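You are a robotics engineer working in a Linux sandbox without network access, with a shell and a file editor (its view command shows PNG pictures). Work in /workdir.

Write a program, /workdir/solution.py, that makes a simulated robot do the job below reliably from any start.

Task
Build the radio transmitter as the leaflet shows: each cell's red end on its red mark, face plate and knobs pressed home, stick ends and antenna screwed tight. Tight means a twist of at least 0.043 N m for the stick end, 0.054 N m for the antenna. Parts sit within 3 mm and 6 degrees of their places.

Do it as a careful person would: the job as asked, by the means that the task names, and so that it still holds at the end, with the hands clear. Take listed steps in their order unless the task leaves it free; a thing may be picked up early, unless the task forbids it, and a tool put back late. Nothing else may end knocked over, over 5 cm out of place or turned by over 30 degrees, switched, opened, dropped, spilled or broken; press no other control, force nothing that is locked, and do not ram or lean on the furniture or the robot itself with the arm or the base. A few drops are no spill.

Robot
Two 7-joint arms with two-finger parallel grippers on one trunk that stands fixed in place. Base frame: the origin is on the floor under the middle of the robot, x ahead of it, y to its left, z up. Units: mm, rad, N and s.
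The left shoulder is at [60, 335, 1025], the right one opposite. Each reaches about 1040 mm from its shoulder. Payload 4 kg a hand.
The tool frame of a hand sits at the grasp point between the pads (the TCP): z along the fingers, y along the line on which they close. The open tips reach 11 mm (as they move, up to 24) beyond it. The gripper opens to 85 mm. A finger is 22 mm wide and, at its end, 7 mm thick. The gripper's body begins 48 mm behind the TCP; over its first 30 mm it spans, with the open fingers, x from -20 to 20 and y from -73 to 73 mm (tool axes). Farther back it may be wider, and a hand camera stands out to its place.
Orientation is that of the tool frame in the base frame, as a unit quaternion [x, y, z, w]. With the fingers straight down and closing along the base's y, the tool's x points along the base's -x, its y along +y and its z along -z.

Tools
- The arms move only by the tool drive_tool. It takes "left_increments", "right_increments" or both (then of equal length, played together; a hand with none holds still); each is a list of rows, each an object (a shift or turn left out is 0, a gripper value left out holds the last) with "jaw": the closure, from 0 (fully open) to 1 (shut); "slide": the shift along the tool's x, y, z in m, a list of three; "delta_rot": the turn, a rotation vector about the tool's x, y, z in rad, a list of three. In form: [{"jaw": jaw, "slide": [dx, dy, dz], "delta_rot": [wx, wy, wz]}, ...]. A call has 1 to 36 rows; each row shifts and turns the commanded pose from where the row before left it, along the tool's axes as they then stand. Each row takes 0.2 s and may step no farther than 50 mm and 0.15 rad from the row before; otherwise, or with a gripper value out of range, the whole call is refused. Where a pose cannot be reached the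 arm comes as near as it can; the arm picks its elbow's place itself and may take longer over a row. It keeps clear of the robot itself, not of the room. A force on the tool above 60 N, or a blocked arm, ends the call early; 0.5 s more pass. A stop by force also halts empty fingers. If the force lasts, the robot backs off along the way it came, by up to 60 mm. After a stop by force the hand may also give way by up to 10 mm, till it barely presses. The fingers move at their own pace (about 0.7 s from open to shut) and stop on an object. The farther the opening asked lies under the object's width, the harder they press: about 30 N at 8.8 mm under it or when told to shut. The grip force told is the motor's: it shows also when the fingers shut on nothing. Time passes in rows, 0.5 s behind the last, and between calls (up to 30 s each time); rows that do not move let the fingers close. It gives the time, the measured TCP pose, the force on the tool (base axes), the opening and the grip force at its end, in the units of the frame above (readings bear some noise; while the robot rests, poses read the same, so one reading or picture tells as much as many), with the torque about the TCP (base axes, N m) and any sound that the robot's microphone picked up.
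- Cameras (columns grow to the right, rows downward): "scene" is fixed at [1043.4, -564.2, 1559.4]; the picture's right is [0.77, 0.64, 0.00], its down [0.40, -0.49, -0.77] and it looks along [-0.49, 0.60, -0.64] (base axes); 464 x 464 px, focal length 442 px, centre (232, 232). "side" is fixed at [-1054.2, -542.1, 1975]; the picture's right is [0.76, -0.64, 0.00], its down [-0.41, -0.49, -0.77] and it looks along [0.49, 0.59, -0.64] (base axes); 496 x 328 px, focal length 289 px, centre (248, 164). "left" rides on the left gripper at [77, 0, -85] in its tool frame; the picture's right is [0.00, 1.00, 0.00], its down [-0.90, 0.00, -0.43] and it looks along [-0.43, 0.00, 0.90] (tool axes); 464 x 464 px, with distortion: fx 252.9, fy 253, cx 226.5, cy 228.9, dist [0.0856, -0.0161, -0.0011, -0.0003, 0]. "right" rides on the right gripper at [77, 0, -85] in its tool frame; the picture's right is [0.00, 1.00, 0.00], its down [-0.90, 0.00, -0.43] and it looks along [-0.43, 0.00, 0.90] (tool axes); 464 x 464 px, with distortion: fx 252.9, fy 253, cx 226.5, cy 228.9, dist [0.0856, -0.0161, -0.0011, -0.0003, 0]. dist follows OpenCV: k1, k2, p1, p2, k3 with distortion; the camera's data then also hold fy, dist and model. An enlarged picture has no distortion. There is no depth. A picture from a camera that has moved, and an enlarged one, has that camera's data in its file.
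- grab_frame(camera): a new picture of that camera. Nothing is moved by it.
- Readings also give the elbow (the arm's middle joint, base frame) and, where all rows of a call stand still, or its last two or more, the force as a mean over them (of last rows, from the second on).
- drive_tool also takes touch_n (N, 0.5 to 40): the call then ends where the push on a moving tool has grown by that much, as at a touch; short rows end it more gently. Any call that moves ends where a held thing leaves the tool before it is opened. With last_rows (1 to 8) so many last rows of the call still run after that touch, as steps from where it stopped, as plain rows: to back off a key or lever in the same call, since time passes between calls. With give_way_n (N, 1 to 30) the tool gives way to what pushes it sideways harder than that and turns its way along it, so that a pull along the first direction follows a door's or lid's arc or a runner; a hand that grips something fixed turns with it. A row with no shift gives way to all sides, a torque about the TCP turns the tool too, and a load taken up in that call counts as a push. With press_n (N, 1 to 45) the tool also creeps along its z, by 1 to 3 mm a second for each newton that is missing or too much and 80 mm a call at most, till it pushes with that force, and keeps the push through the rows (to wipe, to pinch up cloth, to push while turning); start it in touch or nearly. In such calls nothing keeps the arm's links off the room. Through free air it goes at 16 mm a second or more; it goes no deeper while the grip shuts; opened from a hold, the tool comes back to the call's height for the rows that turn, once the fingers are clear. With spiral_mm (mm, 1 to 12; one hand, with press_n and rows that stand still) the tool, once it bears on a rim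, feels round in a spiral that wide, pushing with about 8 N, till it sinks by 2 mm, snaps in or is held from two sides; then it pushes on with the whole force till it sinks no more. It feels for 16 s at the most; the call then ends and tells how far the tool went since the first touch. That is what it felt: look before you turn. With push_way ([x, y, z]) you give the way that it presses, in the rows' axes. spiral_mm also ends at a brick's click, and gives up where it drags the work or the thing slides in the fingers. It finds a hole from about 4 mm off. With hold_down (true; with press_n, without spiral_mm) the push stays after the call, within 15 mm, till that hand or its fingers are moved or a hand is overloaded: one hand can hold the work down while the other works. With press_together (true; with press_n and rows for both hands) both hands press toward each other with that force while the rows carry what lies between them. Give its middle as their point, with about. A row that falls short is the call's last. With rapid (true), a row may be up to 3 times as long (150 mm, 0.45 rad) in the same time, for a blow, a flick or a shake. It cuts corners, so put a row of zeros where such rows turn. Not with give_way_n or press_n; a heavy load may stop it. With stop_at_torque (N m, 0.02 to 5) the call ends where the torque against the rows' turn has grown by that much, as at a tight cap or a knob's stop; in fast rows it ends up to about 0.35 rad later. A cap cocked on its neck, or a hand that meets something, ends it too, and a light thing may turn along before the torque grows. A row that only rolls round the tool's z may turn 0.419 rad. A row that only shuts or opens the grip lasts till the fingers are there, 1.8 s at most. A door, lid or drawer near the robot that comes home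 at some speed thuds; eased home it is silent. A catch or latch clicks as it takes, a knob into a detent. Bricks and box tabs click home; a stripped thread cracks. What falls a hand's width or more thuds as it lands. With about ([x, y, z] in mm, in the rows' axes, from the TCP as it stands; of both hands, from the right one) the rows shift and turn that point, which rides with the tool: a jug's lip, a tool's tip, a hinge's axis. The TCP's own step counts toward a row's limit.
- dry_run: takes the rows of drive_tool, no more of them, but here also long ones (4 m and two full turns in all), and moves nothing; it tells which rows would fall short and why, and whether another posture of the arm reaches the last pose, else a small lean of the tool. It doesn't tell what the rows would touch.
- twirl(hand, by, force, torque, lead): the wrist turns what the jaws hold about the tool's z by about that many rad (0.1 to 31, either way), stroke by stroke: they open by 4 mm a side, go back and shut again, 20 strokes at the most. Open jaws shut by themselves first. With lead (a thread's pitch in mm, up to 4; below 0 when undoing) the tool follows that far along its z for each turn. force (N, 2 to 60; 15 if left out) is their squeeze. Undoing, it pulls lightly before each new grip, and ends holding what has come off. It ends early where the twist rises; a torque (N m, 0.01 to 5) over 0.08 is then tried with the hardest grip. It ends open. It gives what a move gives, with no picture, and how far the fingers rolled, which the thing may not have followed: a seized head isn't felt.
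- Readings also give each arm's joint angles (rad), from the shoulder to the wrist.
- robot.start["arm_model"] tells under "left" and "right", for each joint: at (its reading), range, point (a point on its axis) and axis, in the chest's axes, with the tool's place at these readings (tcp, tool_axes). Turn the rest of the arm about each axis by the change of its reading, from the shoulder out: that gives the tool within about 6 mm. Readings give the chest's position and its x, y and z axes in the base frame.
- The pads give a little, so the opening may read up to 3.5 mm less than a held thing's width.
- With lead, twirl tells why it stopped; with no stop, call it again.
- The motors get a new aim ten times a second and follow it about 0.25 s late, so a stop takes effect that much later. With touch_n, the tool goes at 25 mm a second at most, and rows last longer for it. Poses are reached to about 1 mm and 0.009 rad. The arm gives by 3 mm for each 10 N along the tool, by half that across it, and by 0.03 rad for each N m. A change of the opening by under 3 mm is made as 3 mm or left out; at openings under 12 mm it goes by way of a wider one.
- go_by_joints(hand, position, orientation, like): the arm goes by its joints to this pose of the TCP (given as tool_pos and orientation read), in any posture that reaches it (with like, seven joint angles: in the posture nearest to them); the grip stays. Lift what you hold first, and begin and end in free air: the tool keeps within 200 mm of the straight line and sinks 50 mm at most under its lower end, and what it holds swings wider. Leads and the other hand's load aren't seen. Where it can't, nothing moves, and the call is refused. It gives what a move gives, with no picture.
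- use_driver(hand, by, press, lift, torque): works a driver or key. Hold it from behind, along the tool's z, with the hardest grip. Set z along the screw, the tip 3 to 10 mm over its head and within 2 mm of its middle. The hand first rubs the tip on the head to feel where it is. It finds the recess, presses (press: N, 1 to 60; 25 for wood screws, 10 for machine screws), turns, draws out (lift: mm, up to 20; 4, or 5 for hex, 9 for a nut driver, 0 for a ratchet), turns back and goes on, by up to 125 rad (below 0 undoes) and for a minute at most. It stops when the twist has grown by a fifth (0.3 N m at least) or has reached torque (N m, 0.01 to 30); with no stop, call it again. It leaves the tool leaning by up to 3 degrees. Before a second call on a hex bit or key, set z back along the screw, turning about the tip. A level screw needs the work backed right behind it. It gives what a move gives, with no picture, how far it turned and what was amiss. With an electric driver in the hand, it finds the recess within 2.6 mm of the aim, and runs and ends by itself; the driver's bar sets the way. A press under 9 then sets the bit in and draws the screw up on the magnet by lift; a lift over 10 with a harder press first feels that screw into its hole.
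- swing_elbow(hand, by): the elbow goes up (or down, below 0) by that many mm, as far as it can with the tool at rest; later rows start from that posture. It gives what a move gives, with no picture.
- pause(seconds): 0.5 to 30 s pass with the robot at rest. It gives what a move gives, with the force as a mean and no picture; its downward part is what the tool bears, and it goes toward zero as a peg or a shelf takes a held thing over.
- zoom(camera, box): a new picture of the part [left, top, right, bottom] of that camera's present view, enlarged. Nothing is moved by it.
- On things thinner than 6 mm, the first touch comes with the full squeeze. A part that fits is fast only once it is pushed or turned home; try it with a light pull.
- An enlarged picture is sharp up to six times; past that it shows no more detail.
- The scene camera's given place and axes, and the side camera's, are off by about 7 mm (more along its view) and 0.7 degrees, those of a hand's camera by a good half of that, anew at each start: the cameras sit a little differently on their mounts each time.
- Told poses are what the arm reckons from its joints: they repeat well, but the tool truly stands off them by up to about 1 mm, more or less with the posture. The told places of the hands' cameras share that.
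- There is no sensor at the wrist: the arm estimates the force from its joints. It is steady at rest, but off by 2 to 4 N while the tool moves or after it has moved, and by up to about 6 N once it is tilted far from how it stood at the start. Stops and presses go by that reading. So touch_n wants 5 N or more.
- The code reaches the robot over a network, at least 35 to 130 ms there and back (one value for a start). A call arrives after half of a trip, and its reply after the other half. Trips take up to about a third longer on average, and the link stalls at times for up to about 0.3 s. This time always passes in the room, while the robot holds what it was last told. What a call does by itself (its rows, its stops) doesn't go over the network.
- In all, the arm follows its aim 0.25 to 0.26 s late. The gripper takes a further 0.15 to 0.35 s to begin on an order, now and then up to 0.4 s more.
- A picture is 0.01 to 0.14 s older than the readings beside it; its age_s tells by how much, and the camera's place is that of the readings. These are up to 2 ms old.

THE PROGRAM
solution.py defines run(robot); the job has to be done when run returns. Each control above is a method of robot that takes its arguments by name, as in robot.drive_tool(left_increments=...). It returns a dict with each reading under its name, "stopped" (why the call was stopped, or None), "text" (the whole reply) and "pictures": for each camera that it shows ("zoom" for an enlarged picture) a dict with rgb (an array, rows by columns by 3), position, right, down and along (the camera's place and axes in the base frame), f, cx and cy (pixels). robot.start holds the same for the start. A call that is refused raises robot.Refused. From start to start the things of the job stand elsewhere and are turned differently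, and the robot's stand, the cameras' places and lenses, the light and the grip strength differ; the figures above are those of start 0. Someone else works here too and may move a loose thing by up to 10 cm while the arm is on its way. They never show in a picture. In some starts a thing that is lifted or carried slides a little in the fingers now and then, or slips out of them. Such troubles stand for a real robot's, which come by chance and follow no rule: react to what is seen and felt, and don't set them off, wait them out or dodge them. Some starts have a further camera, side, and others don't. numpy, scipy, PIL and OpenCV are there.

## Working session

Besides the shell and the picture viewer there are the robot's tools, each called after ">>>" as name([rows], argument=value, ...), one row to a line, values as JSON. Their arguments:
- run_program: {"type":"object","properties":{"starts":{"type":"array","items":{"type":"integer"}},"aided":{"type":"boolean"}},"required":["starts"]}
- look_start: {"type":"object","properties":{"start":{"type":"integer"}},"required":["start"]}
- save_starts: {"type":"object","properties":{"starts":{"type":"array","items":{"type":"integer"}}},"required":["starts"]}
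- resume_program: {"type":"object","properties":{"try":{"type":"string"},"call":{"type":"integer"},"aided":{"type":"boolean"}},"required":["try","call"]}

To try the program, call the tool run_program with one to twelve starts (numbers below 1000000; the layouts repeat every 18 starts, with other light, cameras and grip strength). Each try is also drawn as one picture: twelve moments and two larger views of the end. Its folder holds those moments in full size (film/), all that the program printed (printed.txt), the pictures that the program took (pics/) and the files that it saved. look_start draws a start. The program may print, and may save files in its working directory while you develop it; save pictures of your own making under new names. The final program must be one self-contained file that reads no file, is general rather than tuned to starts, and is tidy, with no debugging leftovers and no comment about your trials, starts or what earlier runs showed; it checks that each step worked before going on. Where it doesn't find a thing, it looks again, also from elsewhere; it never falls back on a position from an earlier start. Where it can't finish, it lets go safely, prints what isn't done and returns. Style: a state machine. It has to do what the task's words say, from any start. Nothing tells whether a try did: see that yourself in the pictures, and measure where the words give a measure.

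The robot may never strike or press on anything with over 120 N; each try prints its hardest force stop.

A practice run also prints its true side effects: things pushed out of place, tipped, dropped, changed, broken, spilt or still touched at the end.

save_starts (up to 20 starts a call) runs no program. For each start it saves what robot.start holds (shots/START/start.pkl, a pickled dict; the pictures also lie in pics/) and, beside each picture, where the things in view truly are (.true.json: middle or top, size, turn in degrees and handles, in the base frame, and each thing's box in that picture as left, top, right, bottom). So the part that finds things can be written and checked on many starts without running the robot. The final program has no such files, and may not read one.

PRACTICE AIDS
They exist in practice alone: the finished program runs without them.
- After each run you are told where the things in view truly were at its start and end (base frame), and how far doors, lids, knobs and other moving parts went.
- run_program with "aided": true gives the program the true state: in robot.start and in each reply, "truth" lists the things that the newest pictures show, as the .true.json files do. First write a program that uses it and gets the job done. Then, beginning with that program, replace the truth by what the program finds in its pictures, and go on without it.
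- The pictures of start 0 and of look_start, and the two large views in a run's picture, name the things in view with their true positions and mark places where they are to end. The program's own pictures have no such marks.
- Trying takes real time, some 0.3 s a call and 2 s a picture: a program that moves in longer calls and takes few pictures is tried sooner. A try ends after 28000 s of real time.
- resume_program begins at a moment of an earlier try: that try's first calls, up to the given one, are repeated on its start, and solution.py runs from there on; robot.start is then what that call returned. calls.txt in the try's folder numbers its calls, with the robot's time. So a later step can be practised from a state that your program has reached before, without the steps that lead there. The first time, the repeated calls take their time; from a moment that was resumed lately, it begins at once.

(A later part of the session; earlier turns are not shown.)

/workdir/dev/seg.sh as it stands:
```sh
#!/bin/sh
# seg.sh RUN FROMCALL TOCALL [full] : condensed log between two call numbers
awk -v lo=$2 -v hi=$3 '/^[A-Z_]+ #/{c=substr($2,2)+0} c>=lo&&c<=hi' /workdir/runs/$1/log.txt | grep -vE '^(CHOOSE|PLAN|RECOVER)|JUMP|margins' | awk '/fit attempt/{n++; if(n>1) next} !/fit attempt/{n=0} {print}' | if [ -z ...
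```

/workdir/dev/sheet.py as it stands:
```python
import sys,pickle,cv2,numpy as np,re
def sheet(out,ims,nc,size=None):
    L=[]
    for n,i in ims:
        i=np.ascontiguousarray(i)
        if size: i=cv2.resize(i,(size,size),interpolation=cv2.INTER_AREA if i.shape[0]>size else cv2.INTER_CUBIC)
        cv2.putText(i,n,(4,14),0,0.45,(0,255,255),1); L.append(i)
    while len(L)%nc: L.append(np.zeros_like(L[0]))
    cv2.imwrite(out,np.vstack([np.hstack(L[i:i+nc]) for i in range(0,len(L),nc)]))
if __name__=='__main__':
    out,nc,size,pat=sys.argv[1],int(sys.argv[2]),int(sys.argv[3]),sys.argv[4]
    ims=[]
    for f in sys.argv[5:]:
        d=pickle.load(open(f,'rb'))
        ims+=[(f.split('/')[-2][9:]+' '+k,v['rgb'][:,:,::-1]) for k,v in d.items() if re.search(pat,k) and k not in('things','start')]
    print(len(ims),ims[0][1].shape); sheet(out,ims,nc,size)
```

```bash
cd /workdir; cat src/c_*.py src/f_*.py
```

```text
# ---------------------------------------------------------------- the product

UPRIGHT, LYING, FLIPPED = np.eye(4), spin(Y, 90), spin(Y, 180)
ROUND = 24


@dataclass(eq=False)
class Kind:
    name: str
    colours: tuple              # those of its first solids
    solids: list                # convex point sets
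    outlines: list
    widths: tuple               # along x, y, z; 0 where it is not to be gripped
    holds: tuple                # heights of the points that the pads may close on, the best first
    turns: int                  # how many turns about z give the same thing
    entry: float                # how far it sinks into its seat before it is fastened
    rests: tuple = (UPRIGHT, LYING)
    twins: tuple = ()           # turns that leave its silhouette about the same
    mark: Outline = None        # what tells the twins apart
    depths: tuple = (7, 4, 1.5)  # how far the finger tips may pass the point, the best first
    fastening: str = 'set'
    drop: float = 0.0           # how far over its seat it may be let go
    thread: tuple = (0, 0)      # turns to go, pitch
    flutes: tuple = None        # count, radius, lowest and highest z
    body: np.ndarray = None     # the part that may be gripped, if it is not the whole

    def __post_init__(self):
        self.points = np.vstack(self.solids)
        self.body = self.points if self.body is None else self.body
        self.middle = (self.points.min(0) + self.points.max(0)) / 2
        self.size = np.ptp(self.points, axis=0).max()
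        self.spare = self.thread[0] * self.thread[1]  # the thread's length
        self.cores = [filling(solid, 2) for solid in self.solids]
        self.core = np.vstack(self.cores)
        self.skin = np.vstack([block(*zip(solid.min(0), solid.max(0)), 12) for solid in self.solids])


@dataclass(eq=False)
class Thing:
    kind: Kind
    pose: np.ndarray
    fitted: bool = False

    @property
    def middle(self):
        return at(self.pose, self.kind.middle)

    @property
    def solids(self):
        return [moved(self.pose, solid) for solid in self.kind.solids]


def bevelled(box, bevel):
    return np.vstack([box - bevel * np.sign(box - box.mean(0)) * (1 - axis) for axis in (X, Y, Z)])


def module(name, colour, half, height, face, long_axis):
    body = corners((-half[0], half[0]), (-half[1], half[1]), (0, height))
    mark = Outline(oblong(*face, height), 'pale' if colour == 'yellow' else 'either', Z)
    return Kind(name, (colour,), [body], [Outline(bevelled(body, 1.1), colour), mark], (2 * half[0], 2 * half[1], height),
                (height - 4, height / 2, 4), 2, 10, rests=(UPRIGHT, spin(long_axis, 90), swing(long_axis, Z)),
                twins=tuple(spin(long_axis, turn) for turn in (90, 180, 270)), mark=mark, drop=4.5)


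def knob(name, colour, look, core, radius, height):
    outlines = [Outline(lathe((radius, 0), (radius, height)), look, rough=0.35),
                Outline(ring(radius, height, 36), 'either', Z, rough=0.35), Outline(ring(radius, 0, 36), 'either', -Z, rough=0.35)]
    return Kind(name, (colour,), [lathe((core, 0), (core, height))], outlines, (0, 2 * core, height), (11, 5), ROUND, 10,
                twins=(FLIPPED,), mark=Outline(ring(3.2, 0), 'either', -Z), fastening='press', drop=3)


def make_gimbal():
    dome = lathe(*[(16.3 * np.cos(angle), 27.5 + 10.7 * np.sin(angle)) for angle in np.linspace(-0.23, 1.4, 10)])
    body, stud = corners((-20.9, 20.9), (-20.9, 20.9), (0, 25)), lathe((3.9, 38), (2.3, 52))
    outlines = [Outline(bevelled(body, 1.7), 'either', keep=lambda p: p[:, 2] < 23, rough=0.3),
                Outline(oblong(20.85, 20.85, 24.2), 'either', Z), Outline(dome, 'dark'), Outline(ring(3.85, 42.3), 'pale', Z),
                Outline(lathe((2.3, 43), (2.3, 51)), 'either', keep=lambda p: p[:, 2] > 46, rough=0.35)]
    return Kind('stick gimbal', ('black', 'white'), [dome, body, stud], outlines, (0, 42, 0), (20, 12), 4, 10, drop=4.5, body=body)


def make_cell():
    green, red = lathe((8.9, 0), (8.9, 53)), lathe((8.9, 53), (8.9, 63.6))
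    outlines = [Outline(green, 'green', keep=lambda p: p[:, 2] < 52, rough=0.55),
                Outline(red, 'red', keep=lambda p: p[:, 2] > 54, rough=0.55)]
    return Kind('cell', ('green', 'red'), [green, red], outlines, (0, 18, 65), (32.5,), ROUND, 11,
                rests=(LYING,), twins=(FLIPPED,), depths=(3, 2, 1), drop=7)


def make_plate():
    sheet, handle = corners((-90, 90), (-85, 85), (0, 4.5)), corners((-8.3, 15.7), (-7, 7), (4.5, 21.5))
    outlines = [Outline(oblong(90, 85, 4.5), 'either', Z), Outline(oblong(15, 29, 4.5, (-65, 5)), 'dark', Z),
                Outline(oblong(10.6, 24.15, 4.9, (-65, 5)), 'pale', Z)]
    outlines += [Outline(ring(24.1, 4.9, 48, (30.05, y)), 'dark', Z) for y in (-47, 47)]
    return Kind('face plate', (), [sheet, handle], outlines, (0, 14, 0), (16,), 1, 15, rests=(UPRIGHT,),
                fastening='press', body=handle)


def make_stick_end():
    core, cap = lathe((6.3, 0), (6.3, 21)), lathe((7.3, 20.9), (7.3, 23.9), (6.5, 24.8))
    outlines = [Outline(lathe((6.9, 0), (6.9, 20.9)), 'red'), Outline(cap, 'red')]
    return Kind('stick end', ('red',), [core, cap], outlines, (0, 14.5, 25), (20, 12, 5),
                ROUND, 6, rests=(UPRIGHT, spin(Y, 87)), twins=(FLIPPED,), mark=Outline(ring(2.9, 0), 'either', -Z),
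                fastening='screw', thread=(6, 0.8), flutes=(20, 6.7, 3, 17))


def make_antenna():
    rod, base = lathe((6.65, 12.5), (6.65, 42), (4.9, 85), (3, 88)), lathe((7, 0), (7, 12))
    outlines = [Outline(base, 'dim', keep=lambda p: p[:, 2] < 11), Outline(rod, 'dark')]
    return Kind('antenna', ('black',), [rod, base], outlines, (0, 14, 0), (30, 44), ROUND, 8,
                twins=(FLIPPED,), fastening='screw', thread=(3, 1.0), flutes=(18, 6.8, 2, 10), body=lathe((7, 0), (7, 64)))


RADIO = module('radio module', 'yellow', (20, 11), 21, (14, 8), X)
DISPLAY = module('display module', 'blue', (12.9, 26.9), 26, (10.55, 24.1), Y)
MENU_KNOB = knob('menu knob', 'orange', 'orange', 13.3, 14.2, 15.7)
TRIM_KNOB = knob('trim knob', 'teal', 'cool', 8, 8.7, 16.7)
GIMBAL, CELL, PLATE, STICK_END, ANTENNA = make_gimbal(), make_cell(), make_plate(), make_stick_end(), make_antenna()

# The frame of the case has its origin in the middle of its underside.
POCKETS = [((29.4, 0), 20.6, 11.6), ((30.2, 47), 21.6, 21.6), ((30.2, -47), 21.6, 21.6), ((-65.1, 5), 13.6, 27.6)]
BAYS = [(-21, 40), (-21, -40)]
POSTS = [(-64, -62.1), (73, 62.1), (73, -62.1)]
AERIAL = (74, 0)
FRAMES = [Outline(oblong(x + rim, y + rim, 14, centre), look, Z)
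          for centre, x, y in POCKETS for rim, look in ((3.1, 'pale'), (0, 'dark'))]
CASE = [Outline(corners((-90.1, 90.1), (-85.1, 85.1), (0, 32)), 'dark', keep=lambda p: p[:, 2] > 31.7)] \
    + FRAMES + [Outline(ring(7, 30.6, 24, centre), 'pale', Z) for centre in POSTS]


def fence(half_x, half_y, thickness, top, centre=(0, 0)):
    """The tops of four walls round an oblong."""
    x, y, half = half_x + thickness / 2, half_y + thickness / 2, thickness / 2
    return [oblong(half, y + half, top, np.add(centre, (side * x, 0))) for side in (-1, 1)] \
        + [oblong(x + half, half, top, np.add(centre, (0, side * y))) for side in (-1, 1)]


CASE_TOPS = [oblong(90, 85, 4), *fence(86, 81, 4, 32), ring(5, 36, 12, AERIAL), ring(3, 47, 12, AERIAL)] \
    + [top for centre, x, y in POCKETS for top in fence(x, y, 3, 14, centre)] \
    + [top for centre in BAYS for top in (oblong(10, 34, 10, centre), *fence(9.6, 33.5, 3, 20.5, centre))] \
    + [ring(radius, z, 12, centre) for centre in POSTS for radius, z in ((7, 31), (3, 47))]
BOARD, TABLE = oblong(145, 300, 0, (-20, 0)), -12
BOARD_TOPS = [BOARD, *fence(92, 87, 8, 12)] \
    + [oblong(20, 2, 4, (-115, y + side)) for y in (-199, -261) for side in (-11.7, 11.7)] \
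    + [oblong(85, 4, 10.5, (25, 205 + side)) for side in (-30, 30)]


def leaflet(red_ends):
    """The seats in the leaflet's order, as kinds and poses in the case."""
    radio, *gimbals, display = (shift(*centre, 4) for centre, _, _ in POCKETS)
    cells = [shift(*bay, 19) @ spin(Z, 90 * end) @ LYING @ shift(0, 0, -32.5) for bay, end in zip(BAYS, red_ends)]
    return [(RADIO, radio), *((GIMBAL, pose) for pose in gimbals), *((CELL, pose) for pose in cells),
            (DISPLAY, display), (PLATE, shift(0, 0, 32)), *((STICK_END, pose @ shift(0, 0, 42)) for pose in gimbals),
            *((kind, shift(*post, 37)) for kind, post in zip((MENU_KNOB, TRIM_KNOB, TRIM_KNOB), POSTS)),
            (ANTENNA, shift(*AERIAL, 36))]


def finger_patches(width):
    """The light side of each finger's pad holder: its long edges, its front and its rear."""
    front, sideways = tip_length(width) - 4.2, LYING[:3, :3].T
    patches = []
    for side in (-1, 1):
        y = side * (width / 2 + 4.07)
        patches += [Outline(oblong(15, 2.54, 11, (16 - front, y)) @ sideways, 'pale', X,
                            lambda p: abs(p[:, 2] - front + 16) < 14.9),
                    Outline(oblong(0.2, 2.5, 11, (0.2 - front, y - 0.9 * side)) @ sideways, 'either', X,
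                            lambda p: p[:, 2] > front - 0.01),
                    Outline(oblong(0.2, 2, 11, (33.7 - front, y)) @ sideways, 'either', X,
                            lambda p: p[:, 2] < front - 33.89)]
    return patches


# ---------------------------------------------------------------- planning

LEANS = np.arange(-13, 15) * 90 / 7
GOOD_ENOUGH, DETOUR = 5.0, 3.0
WIDE_GAP, NARROW_GAP, RELEASE_GAP, LEAST_GAP = 5.0, 2.5, 2.0, 1.2


@dataclass
class Move:
    """One hand takes a thing at one tool pose and lets it go at another."""
    thing: Thing
    arm: Arm
    take: np.ndarray
    put: np.ndarray
    width: float
    gap: float          # between each open finger and the thing
    cost: float         # infinite if it can't be made
    to_seat: bool
    rise: float = 0.0   # how far over its place the thing has to be let go


def usual_holds(kind, axis):
    """Points for the pads to close on, how far the tips pass them, and how poor each such hold is."""
    heights = [kind.middle[2]] if axis is Z else kind.holds
    return [((*kind.solids[-1].mean(0)[:2], height), depth, 0.3 * i + 0.6 * j ** 2)
            for (i, height), (j, depth) in product(enumerate(heights), enumerate(kind.depths))]


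def daring_holds(kind, axis):
    """The same for all the points of the thing's body at which it can be held at a pinch."""
    low, high = kind.body.min(0) + 3.5, kind.body.max(0) - 3.5
    free = (Z if kind.turns == ROUND else 1) * (1 - axis)
    spans = [np.linspace(a, b, int((b - a) / 9) + 2) if spread else [(a + b) / 2] for a, b, spread in zip(low, high, free)]
    depths = (4, 1.5) if free.any() else (4, 0, -4)
    return [(point, depth, norm(point - kind.middle) / 25 + (4 - depth) / 3) for point, depth in product(product(*spans), depths)]


@cache
def grasps(kind, daring):
    """Tool poses in the kind's frame, the widths there, and how poor each grasp is."""
    found = []
    for axis, width in zip((X, Y, Z), kind.widths):
        endwise = axis is Z
        if not width or (endwise and kind is CELL and not daring):
            continue
        ahead = X if endwise else -Z
        signs = (1, -1) if endwise or kind.turns == 1 else (1,)
        leans = [0] if endwise and kind.turns == ROUND else LEANS
        for sign, lean, (point, depth, poor) in product(signs, leans, (daring_holds if daring else usual_holds)(kind, axis)):
            tool = shift(point) @ spin(axis, lean) @ frame(np.c_[np.cross(sign * axis, ahead), sign * axis, ahead], 0) \
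                @ shift(0, 0, depth - tip_length(width))
            skin = moved(inv(tool), kind.skin)
            if ((skin[:, 2] < -42) & (abs(skin[:, 0]) < 24)).any():
                continue
            slant = float(tool[2, 0] * tool[2, 2])
            ways = (1, -1) if daring or (endwise and kind.turns == ROUND) \
                else (np.sign(slant),) * (kind.turns == ROUND and abs(slant) > 0.35)
            found.append((tool, width, poor))
            found += [(tool @ shift(way * (8 if daring else 3.5 + 0.65 * depth), 0, 0), width, 0.3 + 0.85 * poor + daring) for way in ways]
    return tuple(map(np.array, zip(*found)))


def variants(kind, pose):
    """The poses that look the same as this one; of a round thing, the first has its y axis level."""
    if kind.turns == ROUND:
        pose = pose @ spin(Z, np.degrees(np.arctan2(pose[2, 1], pose[2, 0])))
    return np.array([pose @ spin(Z, 360 * i / kind.turns) for i in range(kind.turns)])


class Planner:
    """Finds the ways to move one thing among the others; a daring one tries far more grasps."""

    def __init__(self, arms, bench, thing, ignored=None, daring=False):
        self.arms, self.bench, self.thing, self.kind, self.daring = arms, bench, thing, thing.kind, daring
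        self.poses, self.widths, self.poor = grasps(self.kind, daring)
        self.heights = bench.heights([other for other in bench.things if other not in (thing, ignored)])
        self.tight, self.roomy, self.coarse = (widened(self.heights, margin) for margin in (1, 4, 7))

    def fingers(self, heights, tools, width, gap):
        return self.bench.clearance(heights, tools, np.vstack([finger_points(width), finger_points(width + 2 * gap)]))

    def hover(self, pose, tools, width):
        """The tool poses raised till the finger tips are well clear of the thing at this pose."""
        tips = moved(tools, oblong(11, width / 2 + 7, tip_length(width)))[..., 2].min(-1)
        risk = -self.bench.clearance(UNKNOWN, tools, hand_points(width + 10))
        lifted = tools.copy()
        lifted[..., 2, 3] += np.maximum(moved(pose, self.kind.points)[:, 2].max() + 14 - tips,
                                        np.maximum(risk, self.kind.entry + 18))
        return lifted

    def rise(self, tools, width, gap, drop):
        """How far each tool pose has to be raised for the fingers and the hand to stay free."""
        fingers = self.fingers(self.tight, tools, width, gap) - (2 if drop else 0.7)
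        hand = self.bench.clearance(self.roomy, tools, hand_points(width + 2 * gap)) - 2
        return np.maximum(-np.minimum(fingers, hand), 0)

    def costs(self, pose, tools, width, gap, drop):
        """For each arm and tool pose, the cost of holding the thing so at this pose."""
        costs = np.array([arm.strain(tools) for arm in self.arms])
        use = np.isfinite(costs).any(0)
        rise = self.rise(tools[use], width, gap, drop)
        use[use], rise = rise <= drop, rise[rise <= drop]
        costs[:, ~use], tools = np.inf, tools[use]
        costs[:, use] = np.maximum(costs[:, use], [arm.strain(self.hover(pose, tools, width)) for arm in self.arms])
        room = self.fingers(self.roomy, tools, width, gap) + rise
        hand, risk = (self.bench.clearance(heights, tools, hand_points(width + 2 * gap)) for heights in (self.coarse, UNKNOWN))
        sight = unit(tip_length(width) * Z - self.arms[0].mount[:3, 3]) @ tools[:, 2, :3].T
        costs[:, use] += 0.2 * rise + np.clip((2.5 - room) / 3, 0, 0.8) + np.clip((20 - hand) / 20, 0, 1) \
            + 2 * (hand + rise < 4) + np.maximum(10 - risk, 0) / 6 \
            + 1.2 * (1 + sight) + (angle_between(tools[:, :3, 2], -Z) / 50) ** 2 + 5 * abs(tools[:, 2, 1])
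        return costs

    def options(self, pose, gap, drop=0.0):
        """The costs by arm, grasp and variant of holding the thing at this pose, and the tool poses."""
        tools = variants(self.kind, pose) @ self.poses[:, None]
        costs = np.full((len(self.arms), *tools.shape[:2]), np.inf)
        likely = (tools[..., 2, 2] < -0.56) & (abs(tools[..., 2, 1]) < (0.72 if self.daring else 0.42))
        for width in np.unique(self.widths):
            use = likely & (self.widths == width)[:, None]
            if use.any():
                costs[:, use] = self.costs(pose, tools[use], width, gap, drop)
        return costs, tools

    def stations(self):
        """Poses at free spots of the board where the thing may be set down."""
        kind, stations = self.kind, []
        room = cv2.distanceTransform(np.uint8(self.heights == 0), cv2.DIST_L2, 3)
        worth = np.where(room > min(kind.size / 2, 25) + 10, np.minimum(room, 40) - 0.03 * abs(CELL_Y) - 0.08 * CELL_X, -np.inf)
        rests = [*kind.rests[:2], *[FLIPPED] * (kind.turns == ROUND and kind.mark is not None),
                 *[frame(self.thing.pose[:3, :3], 0)] * self.daring]
        turns = [spin(Z, yaw) @ rest for rest in rests
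                 for yaw in (np.arange(0, 360 / kind.turns, 15) if abs(rest[2, 2]) > 0.99 else range(0, 360, 30))]
        for _ in range(0 if kind is PLATE else 6):
            cell = np.unravel_index(worth.argmax(), GRID)
            if np.isfinite(worth[cell]):
                spot = np.array([CELL_X[cell], CELL_Y[cell], 0])
                worth[np.hypot(CELL_X - spot[0], CELL_Y - spot[1]) < 75] = -np.inf
                for turn in turns:
                    foot = np.r_[at(turn, kind.middle)[:2], moved(turn, kind.points)[:, 2].min()]
                    if self.bench.clearance(self.roomy, self.bench.board @ shift(spot - foot) @ turn, kind.points) > -1:
                        stations.append(self.bench.board @ shift(spot - foot) @ turn)
        return stations

    def takes(self, gap, failures):
        """The options where the thing lies; tool poses like those that have failed cost more."""
        costs, tools = self.options(self.thing.pose, gap)
        for failure in failures:
            likeness = np.einsum('...ij,ij', tools[..., :3, :3], failure[:3, :3]) - 3
            costs += 2.5 * np.exp(6 * likeness - norm(tools[..., :3, 3] - failure[:3, 3], axis=-1) / 25)
        return costs + self.poor[:, None], tools

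    def cheapest(self, start, targets, onward, gap):
        totals = start[0].min(2) + np.array([costs.min(2) for costs, _ in targets]) + np.reshape(onward, (-1, 1, 1))
        target, arm, grasp = np.unravel_index(totals.argmin(), totals.shape)
        take, put = (tools[grasp, costs[arm, grasp].argmin()] for costs, tools in (start, targets[target]))
        return Move(self.thing, self.arms[arm], take, put, self.widths[grasp], gap, totals.min(), onward[target] == 0)

    def to_seat(self, seat, gap, failures):
        """The first move on the cheapest way to the seat, with up to two stops between."""
        start, targets = self.takes(gap, failures), [self.options(seat, RELEASE_GAP, self.kind.drop)]
        move = self.cheapest(start, targets, [0], gap)
        if move.cost < GOOD_ENOUGH or not np.isfinite(start[0]).any():
            return move
        targets += [self.options(station, WIDE_GAP) for station in self.stations()]
        costs = np.array([costs.min(2) for costs, _ in targets])
        links = np.array([(cost + costs + self.poor).min((1, 2)) for cost in costs]) + DETOUR
        onward = np.r_[0, links[1:, 0]]
        return self.cheapest(start, targets, np.r_[0, (links[1:] + onward).min(1)], gap)

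    def away_from(self, point, distance, gap, failures):
        """A move that takes the thing to a free spot so far from the point, where it rests much as it does now."""
        costs, tools = self.takes(gap, failures)
        best = np.argsort(costs.min((0, 2)))[:40]
        self.poses, self.widths, self.poor = self.poses[best], self.widths[best], self.poor[best]
        stations = [pose for pose in self.stations() if np.isfinite(costs).any() and norm(pose[:2, 3] - point[:2]) > distance]
        onward = [DETOUR + abs(pose[2, 2] - self.thing.pose[2, 2]) + 2 * (0.1 < abs(pose[2, 2]) < 0.99) for pose in stations]
        targets = [self.options(pose, WIDE_GAP, 3 * self.daring) for pose in [*stations, self.thing.pose]]
        return self.cheapest((costs[:, best], tools[best]), targets, [*onward, np.inf], gap)

    def upright_grips(self, seat, gap):
        """The options at the seat that grip the thing near its top, with little lean."""
        costs, tools = self.options(seat, gap)
        good = (self.poses[:, 2, 2] < -0.75) & (self.widths == self.kind.widths[1])
        return np.where(good[:, None], costs + self.poor[:, None], np.inf), tools

    def stroke(self, seat):
        """The arm, the tool pose and the angle of the best clockwise stroke about the seat's axis."""
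        costs, tools = self.upright_grips(seat, 4)
        best = (np.inf, None, None, None)
        for steps in range(2, 8):
            totals = np.max([np.roll(costs, i, 2) for i in range(steps + 1)], 0) + 16 / steps
            arm, grasp, variant = np.unravel_index(totals.argmin(), totals.shape)
            if totals.min() < best[0]:
                best = (totals.min(), self.arms[arm], tools[grasp, variant], steps * 360 / ROUND)
        if best[1] is None:
            raise Setback(f'no hand can turn the {self.kind.name}')
        return best[1:]

    def push(self, seat):
        """The arm and the tool pose at which the shut finger tips bear on the top of the seated thing."""
        costs, tools = self.upright_grips(seat, RELEASE_GAP)
        costs = costs + 8 * (1 + tools[..., 2, 2])
        if not np.isfinite(costs.min()):
            raise Setback(f'no hand can press the {self.kind.name}')
        arm, grasp, variant = np.unravel_index(costs.argmin(), costs.shape)
        tool, knob = tools[grasp, variant], self.kind.solids[-1]
        corner = at(tool, [-8.5 * np.clip(tool[2, 0] / 0.15, -1, 1), 0, tip_length(0)])
        return self.arms[arm], shift(at(seat, [*knob.mean(0)[:2], knob[:, 2].max()]) - corner) @ tool


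def possible_moves(arms, bench, thing, seat, failures):
    """Moves that bring the thing nearer to its seat, take a neighbour out of its way, or get it out of a tight spot."""
    def distance(other):
        return min(norm(other.middle - thing.middle), norm(other.middle - seat[:3, 3]))

    for gap in (WIDE_GAP, NARROW_GAP):
        yield Planner(arms, bench, thing).to_seat(seat, gap, failures)
    neighbours = sorted((other for other in bench.things if not other.fitted and other is not thing and distance(other) < 135), key=distance)
    for other in neighbours:
        if np.isfinite(Planner(arms, bench, thing, other).to_seat(seat, NARROW_GAP, failures).cost):
            for gap in (WIDE_GAP, NARROW_GAP):
                yield Planner(arms, bench, other).away_from(thing.middle, 140, gap, failures)
    for gap in (NARROW_GAP, LEAST_GAP):
        yield Planner(arms, bench, thing, daring=True).away_from(thing.middle, 40, gap, failures)


def next_move(arms, bench, thing, seat, failures):
    for move in possible_moves(arms, bench, thing, seat, failures):
        if np.isfinite(move.cost):
            return move
    raise Setback(f'there is no way to take hold of the {thing.kind.name}')
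```

```bash
cd /workdir; cat dev/wrap.py; cat dev/seg2.sh; cat dev/lib.py; ls runs | tail -20
```

```text
# ================= dev only
import pickle, time, traceback
np.set_printoptions(precision=1, suppress=True, linewidth=220)
class Dev:
    log=None; time=0; truth=[]; hook=None; calls=0; replay=False
def L(*a):
    print(*a, file=Dev.log, flush=True)
def D(p): return '%s y%.1f t%.1f'%(p[:3,3],np.degrees(np.arctan2(p[1,0],p[0,0])),angle_between(p[:3,2],Z))
def TR(kind,point):
    c=[t for t in Dev.truth or [] if kind.name in t['name']]
    if not c: return ''
    t=min(c,key=lambda t:norm(t['centre']-point)); return 'TRUE d%s y%.0f t%.0f'%(point-t['centre'],t['yaw'],t['tilt'])
class Recorder:
    def __init__(s,robot):
        s.r=robot; s.Refused=robot.Refused; s.start=robot.start; s.f=None if Dev.replay else open('rec.pkl','wb')
        if s.f: pickle.dump(dict(robot.start),s.f)
    def __getattr__(s,name):
        def call(**kw):
            Dev.calls+=1
            try: r=getattr(s.r,name)(**kw)
            except s.Refused as e:
                if s.f: pickle.dump((name,str(e)),s.f); s.f.flush()
                raise
            if s.f:
                q=dict(r); q['pictures']={k:dict(p,rgb=cv2.imencode('.png',p['rgb'])[1]) for k,p in (r.get('pictures') or {}).items()}
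                pickle.dump((name,q),s.f); s.f.flush()
            Dev.time=r.get('time',Dev.time)
            if r.get('truth'): Dev.truth=r['truth']
            Dev.last=r
            return r
        return call
def wrap(owner,name,after):
    f=owner[name] if isinstance(owner,dict) else getattr(owner,name)
    def g(*a,**k):
        r=f(*a,**k); after(r,*a,**k); return r
    if isinstance(owner,dict): owner[name]=g
    else: setattr(owner,name,g)
def state_logger(name):
    f=getattr(Job,name)
    def g(s):
        L('%s #%d t%.0f %s'%(name.upper(),Dev.calls,Dev.time,s.step.kind.name if s.step.kind else ''))
        try: return f(s)
        except Setback as e: L('  SETBACK',e); raise
        except Exception as e: L('  ERROR',traceback.format_exc()); raise
    setattr(Job,name,g)
for _s in State:
    if _s is not State.DONE: state_logger(_s.name.lower())
_follow=Arm.follow
def follow(s,steps,**o):
    goal=([p for p in steps if np.ndim(p)] or [s.aim])[-1]; h=s.heard
    try: return _follow(s,steps,**o)
    finally:
        r=Dev.last; ex=[l for l in r['text'].split('\n') if l and not l.startswith(('left_','right_','time','chest','left joints','right joints'))]
        L('    .%s n%d %s e%s a%.1f F%s w%.1f %s %s'%(s.side[0],len(steps),s.pose[:3,3],(s.pose-goal)[:3,3],np.degrees(norm(turn_of(inv(goal)@s.pose))),np.array(r.get(s.side+'_ft_force')),s.width,' '.join('%s=%s'%(k[:5],v) for k,v in o.items() if k!='push_way'),' | '.join(e[:70] if 'commanded pose now' in e else e[:200] for e in ex)))
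Arm.follow=follow
wrap(Arm,'jump',lambda r,s,*g:L('    .%s JUMP %s'%(s.side[0],s.pose[:3,3])))
G=globals()
def after_fit(r,views,outlines,pose,spread,*a,depth=2,**k):
    import sys
    who=sys._getframe(depth).f_code.co_name
    if who in('pick','locate_case','seated','attempt','flute_pattern'):
        c=np.vstack([o.points for o in outlines]).mean(0); kind=[q for q in SMALL_KINDS+(PLATE,) if q.outlines is outlines]
        L('   fit %s %s sup %.2f d%s r%s'%(who,kind[0].name if kind else 'case',r[1],at(r[0],c)-at(pose,c),np.degrees(turn_of(r[0]@inv(pose)))),TR(kind[0],at(r[0],kind[0].middle)) if kind else '')
        if Dev.hook: Dev.hook(who,views,outlines,r[0],k.get('shows',View.shows),r[1])
wrap(G,'fit',after_fit)
wrap(G,'refit',lambda r,view,outlines,pose,spread,shows:after_fit(r,[view],outlines,pose,spread,shows=shows,depth=3))
def after_ways(r,s,views,kind,*a):
    kind=getattr(kind,'kind',kind)
    L('   ways',kind.name,len(views),' ; '.join('%.2f %s'%(sc,D(shift(t.middle)@frame(t.pose[:3,:3],0))) for sc,t in r),TR(kind,r[0][1].middle))
    if Dev.hook: Dev.hook('ways',views,kind.outlines,r[0][1].pose,View.shows,r[0][0])
wrap(Bench,'weigh',after_ways)
wrap(G,'next_move',lambda m,*a:L('   move %s %s w%d gap%.1f c%.1f seat=%s lean %.0f>%.0f take%s put%s'%(m.thing.kind.name,m.arm.side,m.width,m.gap,m.cost,m.to_seat,angle_between(m.take[:3,2],-Z),angle_between(m.put[:3,2],-Z),m.take[:3,3],m.put[:3,3])))
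wrap(G,'fit_mount_and_case',lambda r,arm,f,v,g:L('   mount',arm.side,len(v),(inv(arm.told_mount)@arm.mount)[:3,3],np.degrees(turn_of(inv(arm.told_mount)@arm.mount)),'case',D(r),'bal',1/arm.balance))
wrap(Planner,'rise',lambda r,s,tools,*a:np.ndim(tools)==2 and L('   rise %.1f'%r))
wrap(G,'red_ends',lambda r,*a:L('   red',r))
def after_pattern(r,*a):
    L('   pattern corr %.2f peak %d'%(r@getattr(Dev,'pat',r),round(abs(np.fft.rfft(r,2000))[20:].argmax()*2*np.pi/2000/(1.8/99)+20*2*np.pi/2000/(1.8/99)))); Dev.pat=r
wrap(G,'flute_pattern',after_pattern)
def pack(view):
    a=view.arm
    return dict(rgb=cv2.imencode('.png',view.rgb.astype(np.uint8))[1],tool=view.tool,f=view.f,centre=view.centre,width=view.width,mount=a.mount,balance=a.balance,side=a.side)
def keep(who,s,views,load=None,**k):
    if Dev.replay: return
    with open('harvest.pkl','ab') as f: pickle.dump(dict(who=who,views=[pack(v) for v in views],case=s.case.copy(),board=s.board.copy(),things=[(t.kind.name,t.pose.copy(),t.fitted,t is load) for t in s.things],truth=Dev.truth,call=Dev.calls,**k),f)
wrap(Bench,'weigh',lambda r,s,views,thing,floor:len(views)>1 and keep('inspect',s,views,kind=thing.kind.name,start=thing.pose.copy(),res=[(a,t.pose.copy()) for a,t in r]))
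wrap(Bench,'recognise',lambda r,s,views,kind,point,floor,*a:len(views)==1 and keep('lead',s,views,kind=kind.name,point=point.copy(),res=[(a,t.pose.copy()) for a,t in r]))
wrap(Job,'find_plate',lambda r,s,view:keep('plate',s.bench,[view]))
_pm=possible_moves
def possible_moves(arms,bench,thing,seat,failures):
    keep('plan',bench,[],thing,seat=seat,failures=failures); return _pm(arms,bench,thing,seat,failures)
_run=run
def run(robot):
    Dev.log=Dev.log or open('log.txt','w'); t0=time.time()
    try: _run(Recorder(robot))
    finally: L('END t%.0f calls %d real %.0f cpu %.0f'%(Dev.time,Dev.calls,time.time()-t0,time.process_time()))
#!/bin/sh
# like seg.sh, but only the leads that score or lie near the truth
W=400 /workdir/dev/seg.sh "$@" | sed 's/ stops so far: [0-9]*//' | grep -vE '^ \.[lr] n[0-9]+ .* w[0-9.]+ *$' | python3 -c "
import sys,re
for l in sys.stdin:
    m=re.match(r' ways (.*) 1 (-?[\d.]+) .*TRUE d\[(.*?)\]',l)
    if m:
        d=sum(float(x)**2 for x in m[3].split())**.5; s=float(m[2])
        if (s>0.7 and d<4) or (s<0.66 and d>35): continue
    if re.match(r' (rise|fit locate_case|fit find)',l): continue
    print(l.rstrip()[:${W:-170}])
"
import glob,pickle,types,sys
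for f in sorted(glob.glob('/workdir/src/*.py')): exec(compile(open(f).read(),f,'exec'),globals())
sys.path.insert(0,'/workdir/dev')
from sheet import sheet
np.set_printoptions(precision=2, suppress=True, linewidth=220)
KINDS={k.name:k for k in SMALL_KINDS+(PLATE,)}
def unpack(d):
    v=View.__new__(View); v.arm=types.SimpleNamespace(mount=d['mount'],balance=d['balance'],side=d['side'])
    v.rgb=cv2.imdecode(d['rgb'],1).astype(np.float32); v.tool,v.f,v.centre,v.width=d['tool'],d['f'],d['centre'],d['width']; v.maps,v.hands={},{}
    return v
def entries(pat='023*'):
    for f in sorted(glob.glob('/workdir/bench/h2_%s.pkl'%pat)):
        for e in pickle.load(open(f,'rb')):
            e['run']=f.split('start')[1][:-4]; yield e
def harvest(pat,who):
    for f in sorted(glob.glob('/workdir/runs/%s/harvest.pkl'%pat)):
        out={}
        with open(f,'rb') as g:
            while True:
                try: e=pickle.load(g)
                except EOFError: break
                e['run']=f.split('/')[-2]
                if e['who']==who: out[e['call'] if who=='inspect' else len(out)]=e
        yield from out.values()
def bench_of(e):
    b=Bench(e['board']); b.case=e['case']; load=None
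    for n,p,fit_,held in e['things']:
        t=Thing(KINDS[n],p,fit_); b.things.append(t)
        if held: load=t
    return b,load
def truth(e,name,near=None):
    c=[t for t in e['truth'] if name in t['name']]
    return c and (c[0] if near is None else min(c,key=lambda t:norm(t['centre']-near)))
def show(v,outlines=(),pose=None,shows=None,k=1.5):
    im=cv2.resize(np.ascontiguousarray((255*(v.rgb/255)**0.8).astype(np.uint8)[:,:,::-1]),None,fx=k,fy=k,interpolation=cv2.INTER_CUBIC)
    if outlines:
        for _,P,px,n in trace(v,outlines,inv(v.camera)@pose,shows or View.shows)[0]:
            for p in px: cv2.circle(im,tuple(((p+0.5)*k*16-8).astype(int).tolist()),18,(0,255,255),-1,cv2.LINE_AA,4)
    return im
class FR:
    def __init__(s): s.start=pickle.load(open('/workdir/shots/0/start.pkl','rb'))
def td(t): return 'lean%.0f%s r%.0f'%(angle_between(t[:3,2],-Z),'f' if t[2,0]>0.05 else 'n' if t[2,0]<-0.05 else '',np.degrees(np.arcsin(abs(t[2,1]))))
def case_of(name):
    e=pickle.load(open('/workdir/bench/p_%s.pkl'%name,'rb')); b,thing=bench_of(e); R=FR()
    return [Arm(R,s) for s in('left','right')],b,thing,e['seat']
def md(m): return '%s %s w%d g%.1f %s>%s c%.1f seat=%s put%s'%(m.thing.kind.name,m.arm.side[0],m.width,m.gap,td(m.take),td(m.put),m.cost,m.to_seat,np.round(m.put[:3,3]))
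025_start84
025_start85
025_start87
025_start88
026_start90
026_start91
026_start93
026_start94
027_start92
027_start95
027_start96
027_start97
027_start98
027_start99
028_start100
028_start101
028_start102
028_start103
028_start104
028_start105
```

```bash
cd /workdir; cat > dev/t55.py <<'E'
import re,glob,numpy as np
rows=[]
for f in sorted(glob.glob('/workdir/runs/02[5-8]*/log.txt')):
    for l in open(f):
        m=re.match(r'\s+ways (.*) 1 (-?[\d.]+) .*TRUE d\[(.*?)\]',l)
        if m:
            d=np.linalg.norm([float(x) for x in m[3].split()]); rows.append((m[1],float(m[2]),d,f.split('/')[-2]))
import collections
for k in sorted({r[0] for r in rows}):
    t=[r[1] for r in rows if r[0]==k and r[2]<8]; fl=[r[1] for r in rows if r[0]==k and r[2]>=25]; mid=[r[1] for r in rows if r[0]==k and 8<=r[2]<25]
    b=[-9,.5,.6,.7,.8,.9,1.0,2]
    print('%-15s true'%k,np.histogram(t,b)[0],'mid',np.histogram(mid,b)[0],'false',np.histogram(fl,b)[0])
E
python dev/t55.py; echo; dev/seg2.sh 028_start100 0 9999 | grep -n "SETBACK\|DROP" | head -40
```

```text
antenna         true [  0   0   0   0   0   2 158] mid [0 0 1 1 0 0 0] false [36 35 33 20  1  3  3]
cell            true [  0   0   1   2  14  26 132] mid [5 0 9 0 1 2 5] false [39  7 12  4  0  0  0]
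display module  true [ 0  0  0  1 25 52 16] mid [ 4 12  3  1  2  0  0] false [16 16  1  2  3  0  0]
face plate      true [0 0 0 0 0 0 6] mid [0 0 0 0 0 0 0] false [0 0 0 0 0 0 0]
menu knob       true [  0   0   0   0   0   2 135] mid [0 0 0 0 0 0 0] false [ 0 13  3  2  6  2  1]
radio module    true [ 0  0  0  0  2  5 46] mid [0 0 1 0 1 0 0] false [5 0 0 0 0 0 0]
stick end       true [  1   2  15   0   7   5 279] mid [4 0 0 0 1 5 9] false [51 45 21  2  0  0  0]
stick gimbal    true [ 3  4  6  4 10 37 90] mid [5 4 5 0 0 0 0] false [473 152  28   5   4   4   1]
trim knob       true [  0   0   0   1   0   0 282] mid [0 0 0 0 0 0 4] false [5 6 6 1 1 1 0]

16: DEV DROP at row 4 of 6
17: SETBACK the right arm dev drop
18: SETBACK the radio module is not where it was
73: DEV DROP at row 4 of 13
74: SETBACK the left arm dev drop
75: SETBACK the stick gimbal is not where it was
110: SETBACK the left arm STOP5 the held thing left th
111: SETBACK the stick gimbal is not where it was
136: DEV DROP at row 4 of 13
137: SETBACK the right arm dev drop
138: SETBACK the stick gimbal is not where it was
163: DEV DROP at row 11 of 16
164: SETBACK the left arm dev drop
165: SETBACK the cell is not where it was
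178: SETBACK the right arm STOP4 the held thing left th
179: SETBACK the cell is not where it was
219: DEV DROP at row 4 of 6
220: SETBACK the right arm dev drop
221: SETBACK the display module is not where it was
230: SETBACK the display module is not where it was
286: DEV DROP at row 10 of 26
287: SETBACK the left arm dev drop
288: SETBACK the stick end is not where it was
311: SETBACK the right arm STOP4 the held thing left th
312: SETBACK the stick end is not where it was
359: DEV DROP at row 13 of 28
361: SETBACK the right arm dev drop
362: SETBACK the stick end is not where it was
396: DEV DROP at row 2 of 9
397: SETBACK the left arm dev drop
398: SETBACK the menu knob is not where it was
425: DEV DROP at row 14 of 15
426: SETBACK the right arm dev drop
427: SETBACK the trim knob is not where it was
433: SETBACK the trim knob is not where it was
461: DEV DROP at row 11 of 27
463: SETBACK the left arm dev drop
464: SETBACK the trim knob is not where it was
510: SETBACK the antenna is not between the fingers
515: SETBACK the antenna is not where it was
```

```bash
cd /workdir; dev/seg2.sh 028_start100 0 9999 | sed -n '219,236p;425,437p;495,550p'
```

```text
 DEV DROP at row 4 of 6
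 SETBACK the right arm dev drop
 SETBACK the display module is not where it was
SURVEY #640 t1182 display module
 ways stick end 1 0.63 [856.9 -29.7 746.5] y-95.0 t87.0 TRUE d[0.9 -0.7 -0.5] y47 t87
 ways stick end 1 0.68 [856.4 -30.1 746.5] y44.3 t87.0 TRUE d[0.4 -1.1 -0.5] y47 t87
 ways display module 1 0.87 [620.4 43.5 787.4] y-4.5 t34.7 TRUE d[0.4 -1.5 13.4] y-90 t12
 ways display module 1 0.82 [665.4 413.2 766.5] y139.0 t89.9 ; 0.81 [665.4 413.2 766.5] y-130.1 t90.0 TRUE d[45.4 368.2 -7.5] y-90 t12
INSPECT #678 t1237 display module
 ways display module 2 0.34 [664.4 414. 766.4] y124.9 t90.0 ; 0.31 [666.3 414.2 766.4] y-124.9 t90.0 ; 0.31 [666.7 413.6 766.4] y59.3 t89.9 ; 0.29 [665.9 413.4 766.4] y-3
 ways display module 2 0.24 [666. 406.9 752.6] y-17.7 t180.0 ; 0.23 [666.5 406.6 752.5] y-16.1 t90.0 ; 0.23 [666.5 406.7 752.5] y166.5 t90.0 TRUE d[46. 361.9 -21.4] y-90 
 SETBACK the display module is not where it was
SURVEY #682 t1282 display module
 ways stick end 1 0.47 [856.8 -19.6 746.5] y98.7 t87.0 TRUE d[0.8 9.4 -0.5] y47 t87
 ways stick end 1 0.65 [856.3 -30.1 746.5] y25.0 t87.0 TRUE d[0.3 -1.1 -0.5] y47 t87
 ways display module 1 0.85 [620.3 43.1 787.5] y-4.5 t35.8 TRUE d[0.3 -1.9 13.5] y-90 t12
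 ways display module 1 0.83 [665.6 412.9 766.5] y138.8 t90.0 ; 0.83 [665.6 413. 766.5] y-128.6 t90.1 TRUE d[45.6 367.9 -7.5] y-90 t12
INSPECT #722 t1388 display module
 DEV DROP at row 14 of 15
 SETBACK the right arm dev drop
 SETBACK the trim knob is not where it was
SURVEY #1148 t2317 trim knob
 ways trim knob 1 0.78 [785.9 154.3 759.5] y-69.5 t90.0 TRUE d[26.9 32.3 -36.5] y-173 t90
INSPECT #1160 t2331 trim knob
 ways trim knob 2 0.15 [785.9 154.3 759.5] y-69.4 t90.0 ; 0.15 [785.9 154.3 759.5] y110.6 t90.0 TRUE d[26.9 32.3 -36.5] y-173 t90
 ways trim knob 2 0.39 [776.9 149.5 759.9] y5.6 t0.0 TRUE d[17.9 27.5 -36.1] y-173 t90
 SETBACK the trim knob is not where it was
SURVEY #1164 t2338 trim knob
 ways trim knob 1 0.80 [786. 154.6 759.5] y111.4 t90.0 TRUE d[27. 32.6 -36.5] y-173 t90
 ways trim knob 1 0.93 [771.9 149.5 759.9] y12.0 t0.0 TRUE d[12.9 27.5 -36.1] y-173 t90
INSPECT #1184 t2364 trim knob
INSPECT #1282 t2545 antenna
 ways antenna 2 1.09 [779.3 -227.9 795.6] y4.5 t0.1 TRUE d[-0.7 -0.9 -0.4] y-90 t0
 move antenna right w14 gap5.0 c0.8 seat=True lean 26>26 take[772.3 -224.8 797.6] put[754.2 39.3 833.9]
PICK #1287 t2556 antenna
 fit pick antenna sup 1.00 d[0. 0.1 0. ] r[0. 0. 0.9] TRUE d[-0.7 -0.9 -0.4] y-90 t0
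 .r n21 [773.3 -224.3 797.5] e[1. 0.6 -0.1] a0.1 F[-0.4 0.1 -1.9] w23.7 touch=7
CARRY #1293 t2571 antenna
 fit attempt antenna sup 0.51 d[0. 0.2 0.1] r[0.1 0.1 0. ] TRUE d[0. -0.3 1.1] y-27 t0
 fit attempt antenna sup 0.00 d[0.4 -0.4 -0.2] r[2.2 -0.4 0. ] TRUE d[2.9 1.2 3.6] y-27 t8
INSERT #1298 t2576 antenna
 .r n5 [751.6 37.2 851.8] e[0.2 0.1 -0.5] a0.2 F[-2.1 -0.3 0.1] w13.6 touch=12
 .r n9 [752.3 37.2 842.9] e[0.9 0.1 3.1] a0.2 F[-2.9 0. 2.3] w13.6 touch=6
SCREW #1302 t2585 antenna
 .l n28 [752.4 39.6 836.2] e[-0.7 0. -0.9] a0.2 F[0.8 1.8 -0.2] w22.1 touch=7
 .l n14 [758.1 51.1 820.8] e[0.2 0.3 -16.3] a0.3 F[-2.7 3.1 3.7] w0.0 press=4
 SETBACK the antenna is not between the fingers
SURVEY #1310 t2611 antenna
INSPECT #1310 t2611 antenna
 ways antenna 2 0.24 [763.8 45.3 832.8] y-104.5 t180.0 TRUE d[62.8 15.3 37.8] y125 t92
 ways antenna 2 0.35 [740.4 39.3 795.7] y78.2 t90.0 ; 0.29 [737.2 39.3 795.8] y-101.7 t90.0 TRUE d[39.4 9.3 0.7] y125 t92
 SETBACK the antenna is not where it was
SURVEY #1315 t2619 antenna
 ways antenna 1 0.72 [557.5 -298.8 746.5] y94.8 t90.0 ; 0.66 [555.1 -299. 746.5] y-82.6 t90.0 TRUE d[-143.5 -328.8 -48.5] y125 t92
 ways antenna 1 0.73 [656.4 499.3 746.5] y91.3 t90.0 ; 0.63 [654.5 499.3 746.5] y-92.0 t90.0 TRUE d[-44.6 469.3 -48.5] y125 t92
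 ways antenna 1 0.69 [687.4 22.6 795.8] y-59.1 t90.0 TRUE d[-13.6 -7.4 0.8] y125 t92
 ways antenna 1 0.70 [665.8 -292.7 746.5] y100.6 t90.0 ; 0.66 [668.4 -292.2 746.6] y-82.2 t90.0 TRUE d[-35.2 -322.7 -48.5] y125 t92
 ways antenna 1 0.66 [477.1 -200.7 746.5] y-1.7 t90.0 ; 0.58 [477. -201.1 746.6] y-177.9 t90.0 TRUE d[-223.9 -230.7 -48.5] y125 t92
INSPECT #1367 t2694 antenna
 ways antenna 2 1.09 [700.4 29.4 795.7] y-51.8 t90.2 TRUE d[-0.6 -0.6 0.7] y125 t92
 move antenna left w14 gap2.5 c6.9 seat=False lean 26>26 take[725.8 46.2 818. ] put[534.5 156.5 780.7]
PICK #1371 t2700 antenna
 .l n1 [710.2 35.5 859.2] e[0.8 0.1 0.7] a0.3 F[0.9 1. -0.4] w85.1 touch=12
 fit pick antenna sup 0.87 d[1.2 -0.4 -0.5] r[0. -0.1 0.4] TRUE d[0.6 -1. 0.2] y125 t92
 .l n7 [727. 45.1 817.7] e[0.1 -0.8 0.1] a0.3 F[1.1 0. -0.4] w18.9 touch=7
CARRY #1379 t2718 antenna
 .l n3 [533.7 157.8 806.7] e[-1. 1.1 -0.3] a0.3 F[0.6 2.2 2.7] w13.1 touch=12
 fit attempt antenna sup 0.95 d[0.2 0.1 -1.8] r[-1.2 2.2 0.1] TRUE d[1.3 0.2 -1.2] y-59 t92
SET_DOWN #1383 t2728 antenna
 .l n5 [533.2 157. 791.3] e[-0.4 0.9 -0.3] a0.1 F[0. 1.7 1.5] w13.1 touch=7
 .l n8 [533.8 156.2 781.1] e[0.2 0.1 0.5] a0.1 F[-0.7 2.4 3.1] w13.1 touch=5
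INSPECT #1387 t2734 antenna
 ways antenna 2 1.08 [560.1 171.6 758.5] y120.6 t90.0 TRUE d[0.1 -0.4 -0.5] y-59 t92
 move antenna left w14 gap5.0 c4.6 seat=True lean 39>52 take[567.2 175.7 778.5] put[742.9 32.6 840.2]
PICK #1391 t2740 antenna
 fit pick antenna sup 0.77 d[1.5 -0.2 -0.1] r[-0. 0. 0.] TRUE d[1.6 -0.7 -0.6] y-59 t92
 .l n1 [568.4 175.4 805.4] e[-0.3 -0.1 -0.3] a0.1 F[0. 1.7 1.2] w24.0 touch=12
 .l n7 [568.3 175.1 778.2] e[-0.4 -0.4 -0.3] a0.1 F[0.1 2. 0.8] w24.0 touch=7
CARRY #1398 t2753 antenna
 fit attempt antenna sup 0.94 d[-0.7 -0.5 -0.4] r[-1.2 1.5 0. ] TRUE d[0.3 -1.2 -0.5] y-86 t2
INSERT #1401 t2757 antenna
 .l n4 [743. 32.5 854.5] e[0.2 -0. 0. ] a0.2 F[1.7 0.1 0.2] w13.1 touch=12
 .l n9 [743.2 33.6 842.4] e[0.4 1.1 0.4] a0.3 F[1.8 2.5 0.8] w13.1 touch=6
SCREW #1405 t2765 antenna
 .l n28 [752.2 40.6 836.1] e[1.1 0. -1. ] a0.3 F[0.2 1.8 -1.2] w22.1 touch=7
 .l n12 [757.4 51.7 836.3] e[1.7 1.2 -0.8] a0.3 F[-2.9 5.8 6. ] w13.6 press=4
 .l n12 [757.5 52.8 837. ] e[1.8 2.3 0.2] a0.3 F[-2. 3.9 4.1] w13.6 press=4
```

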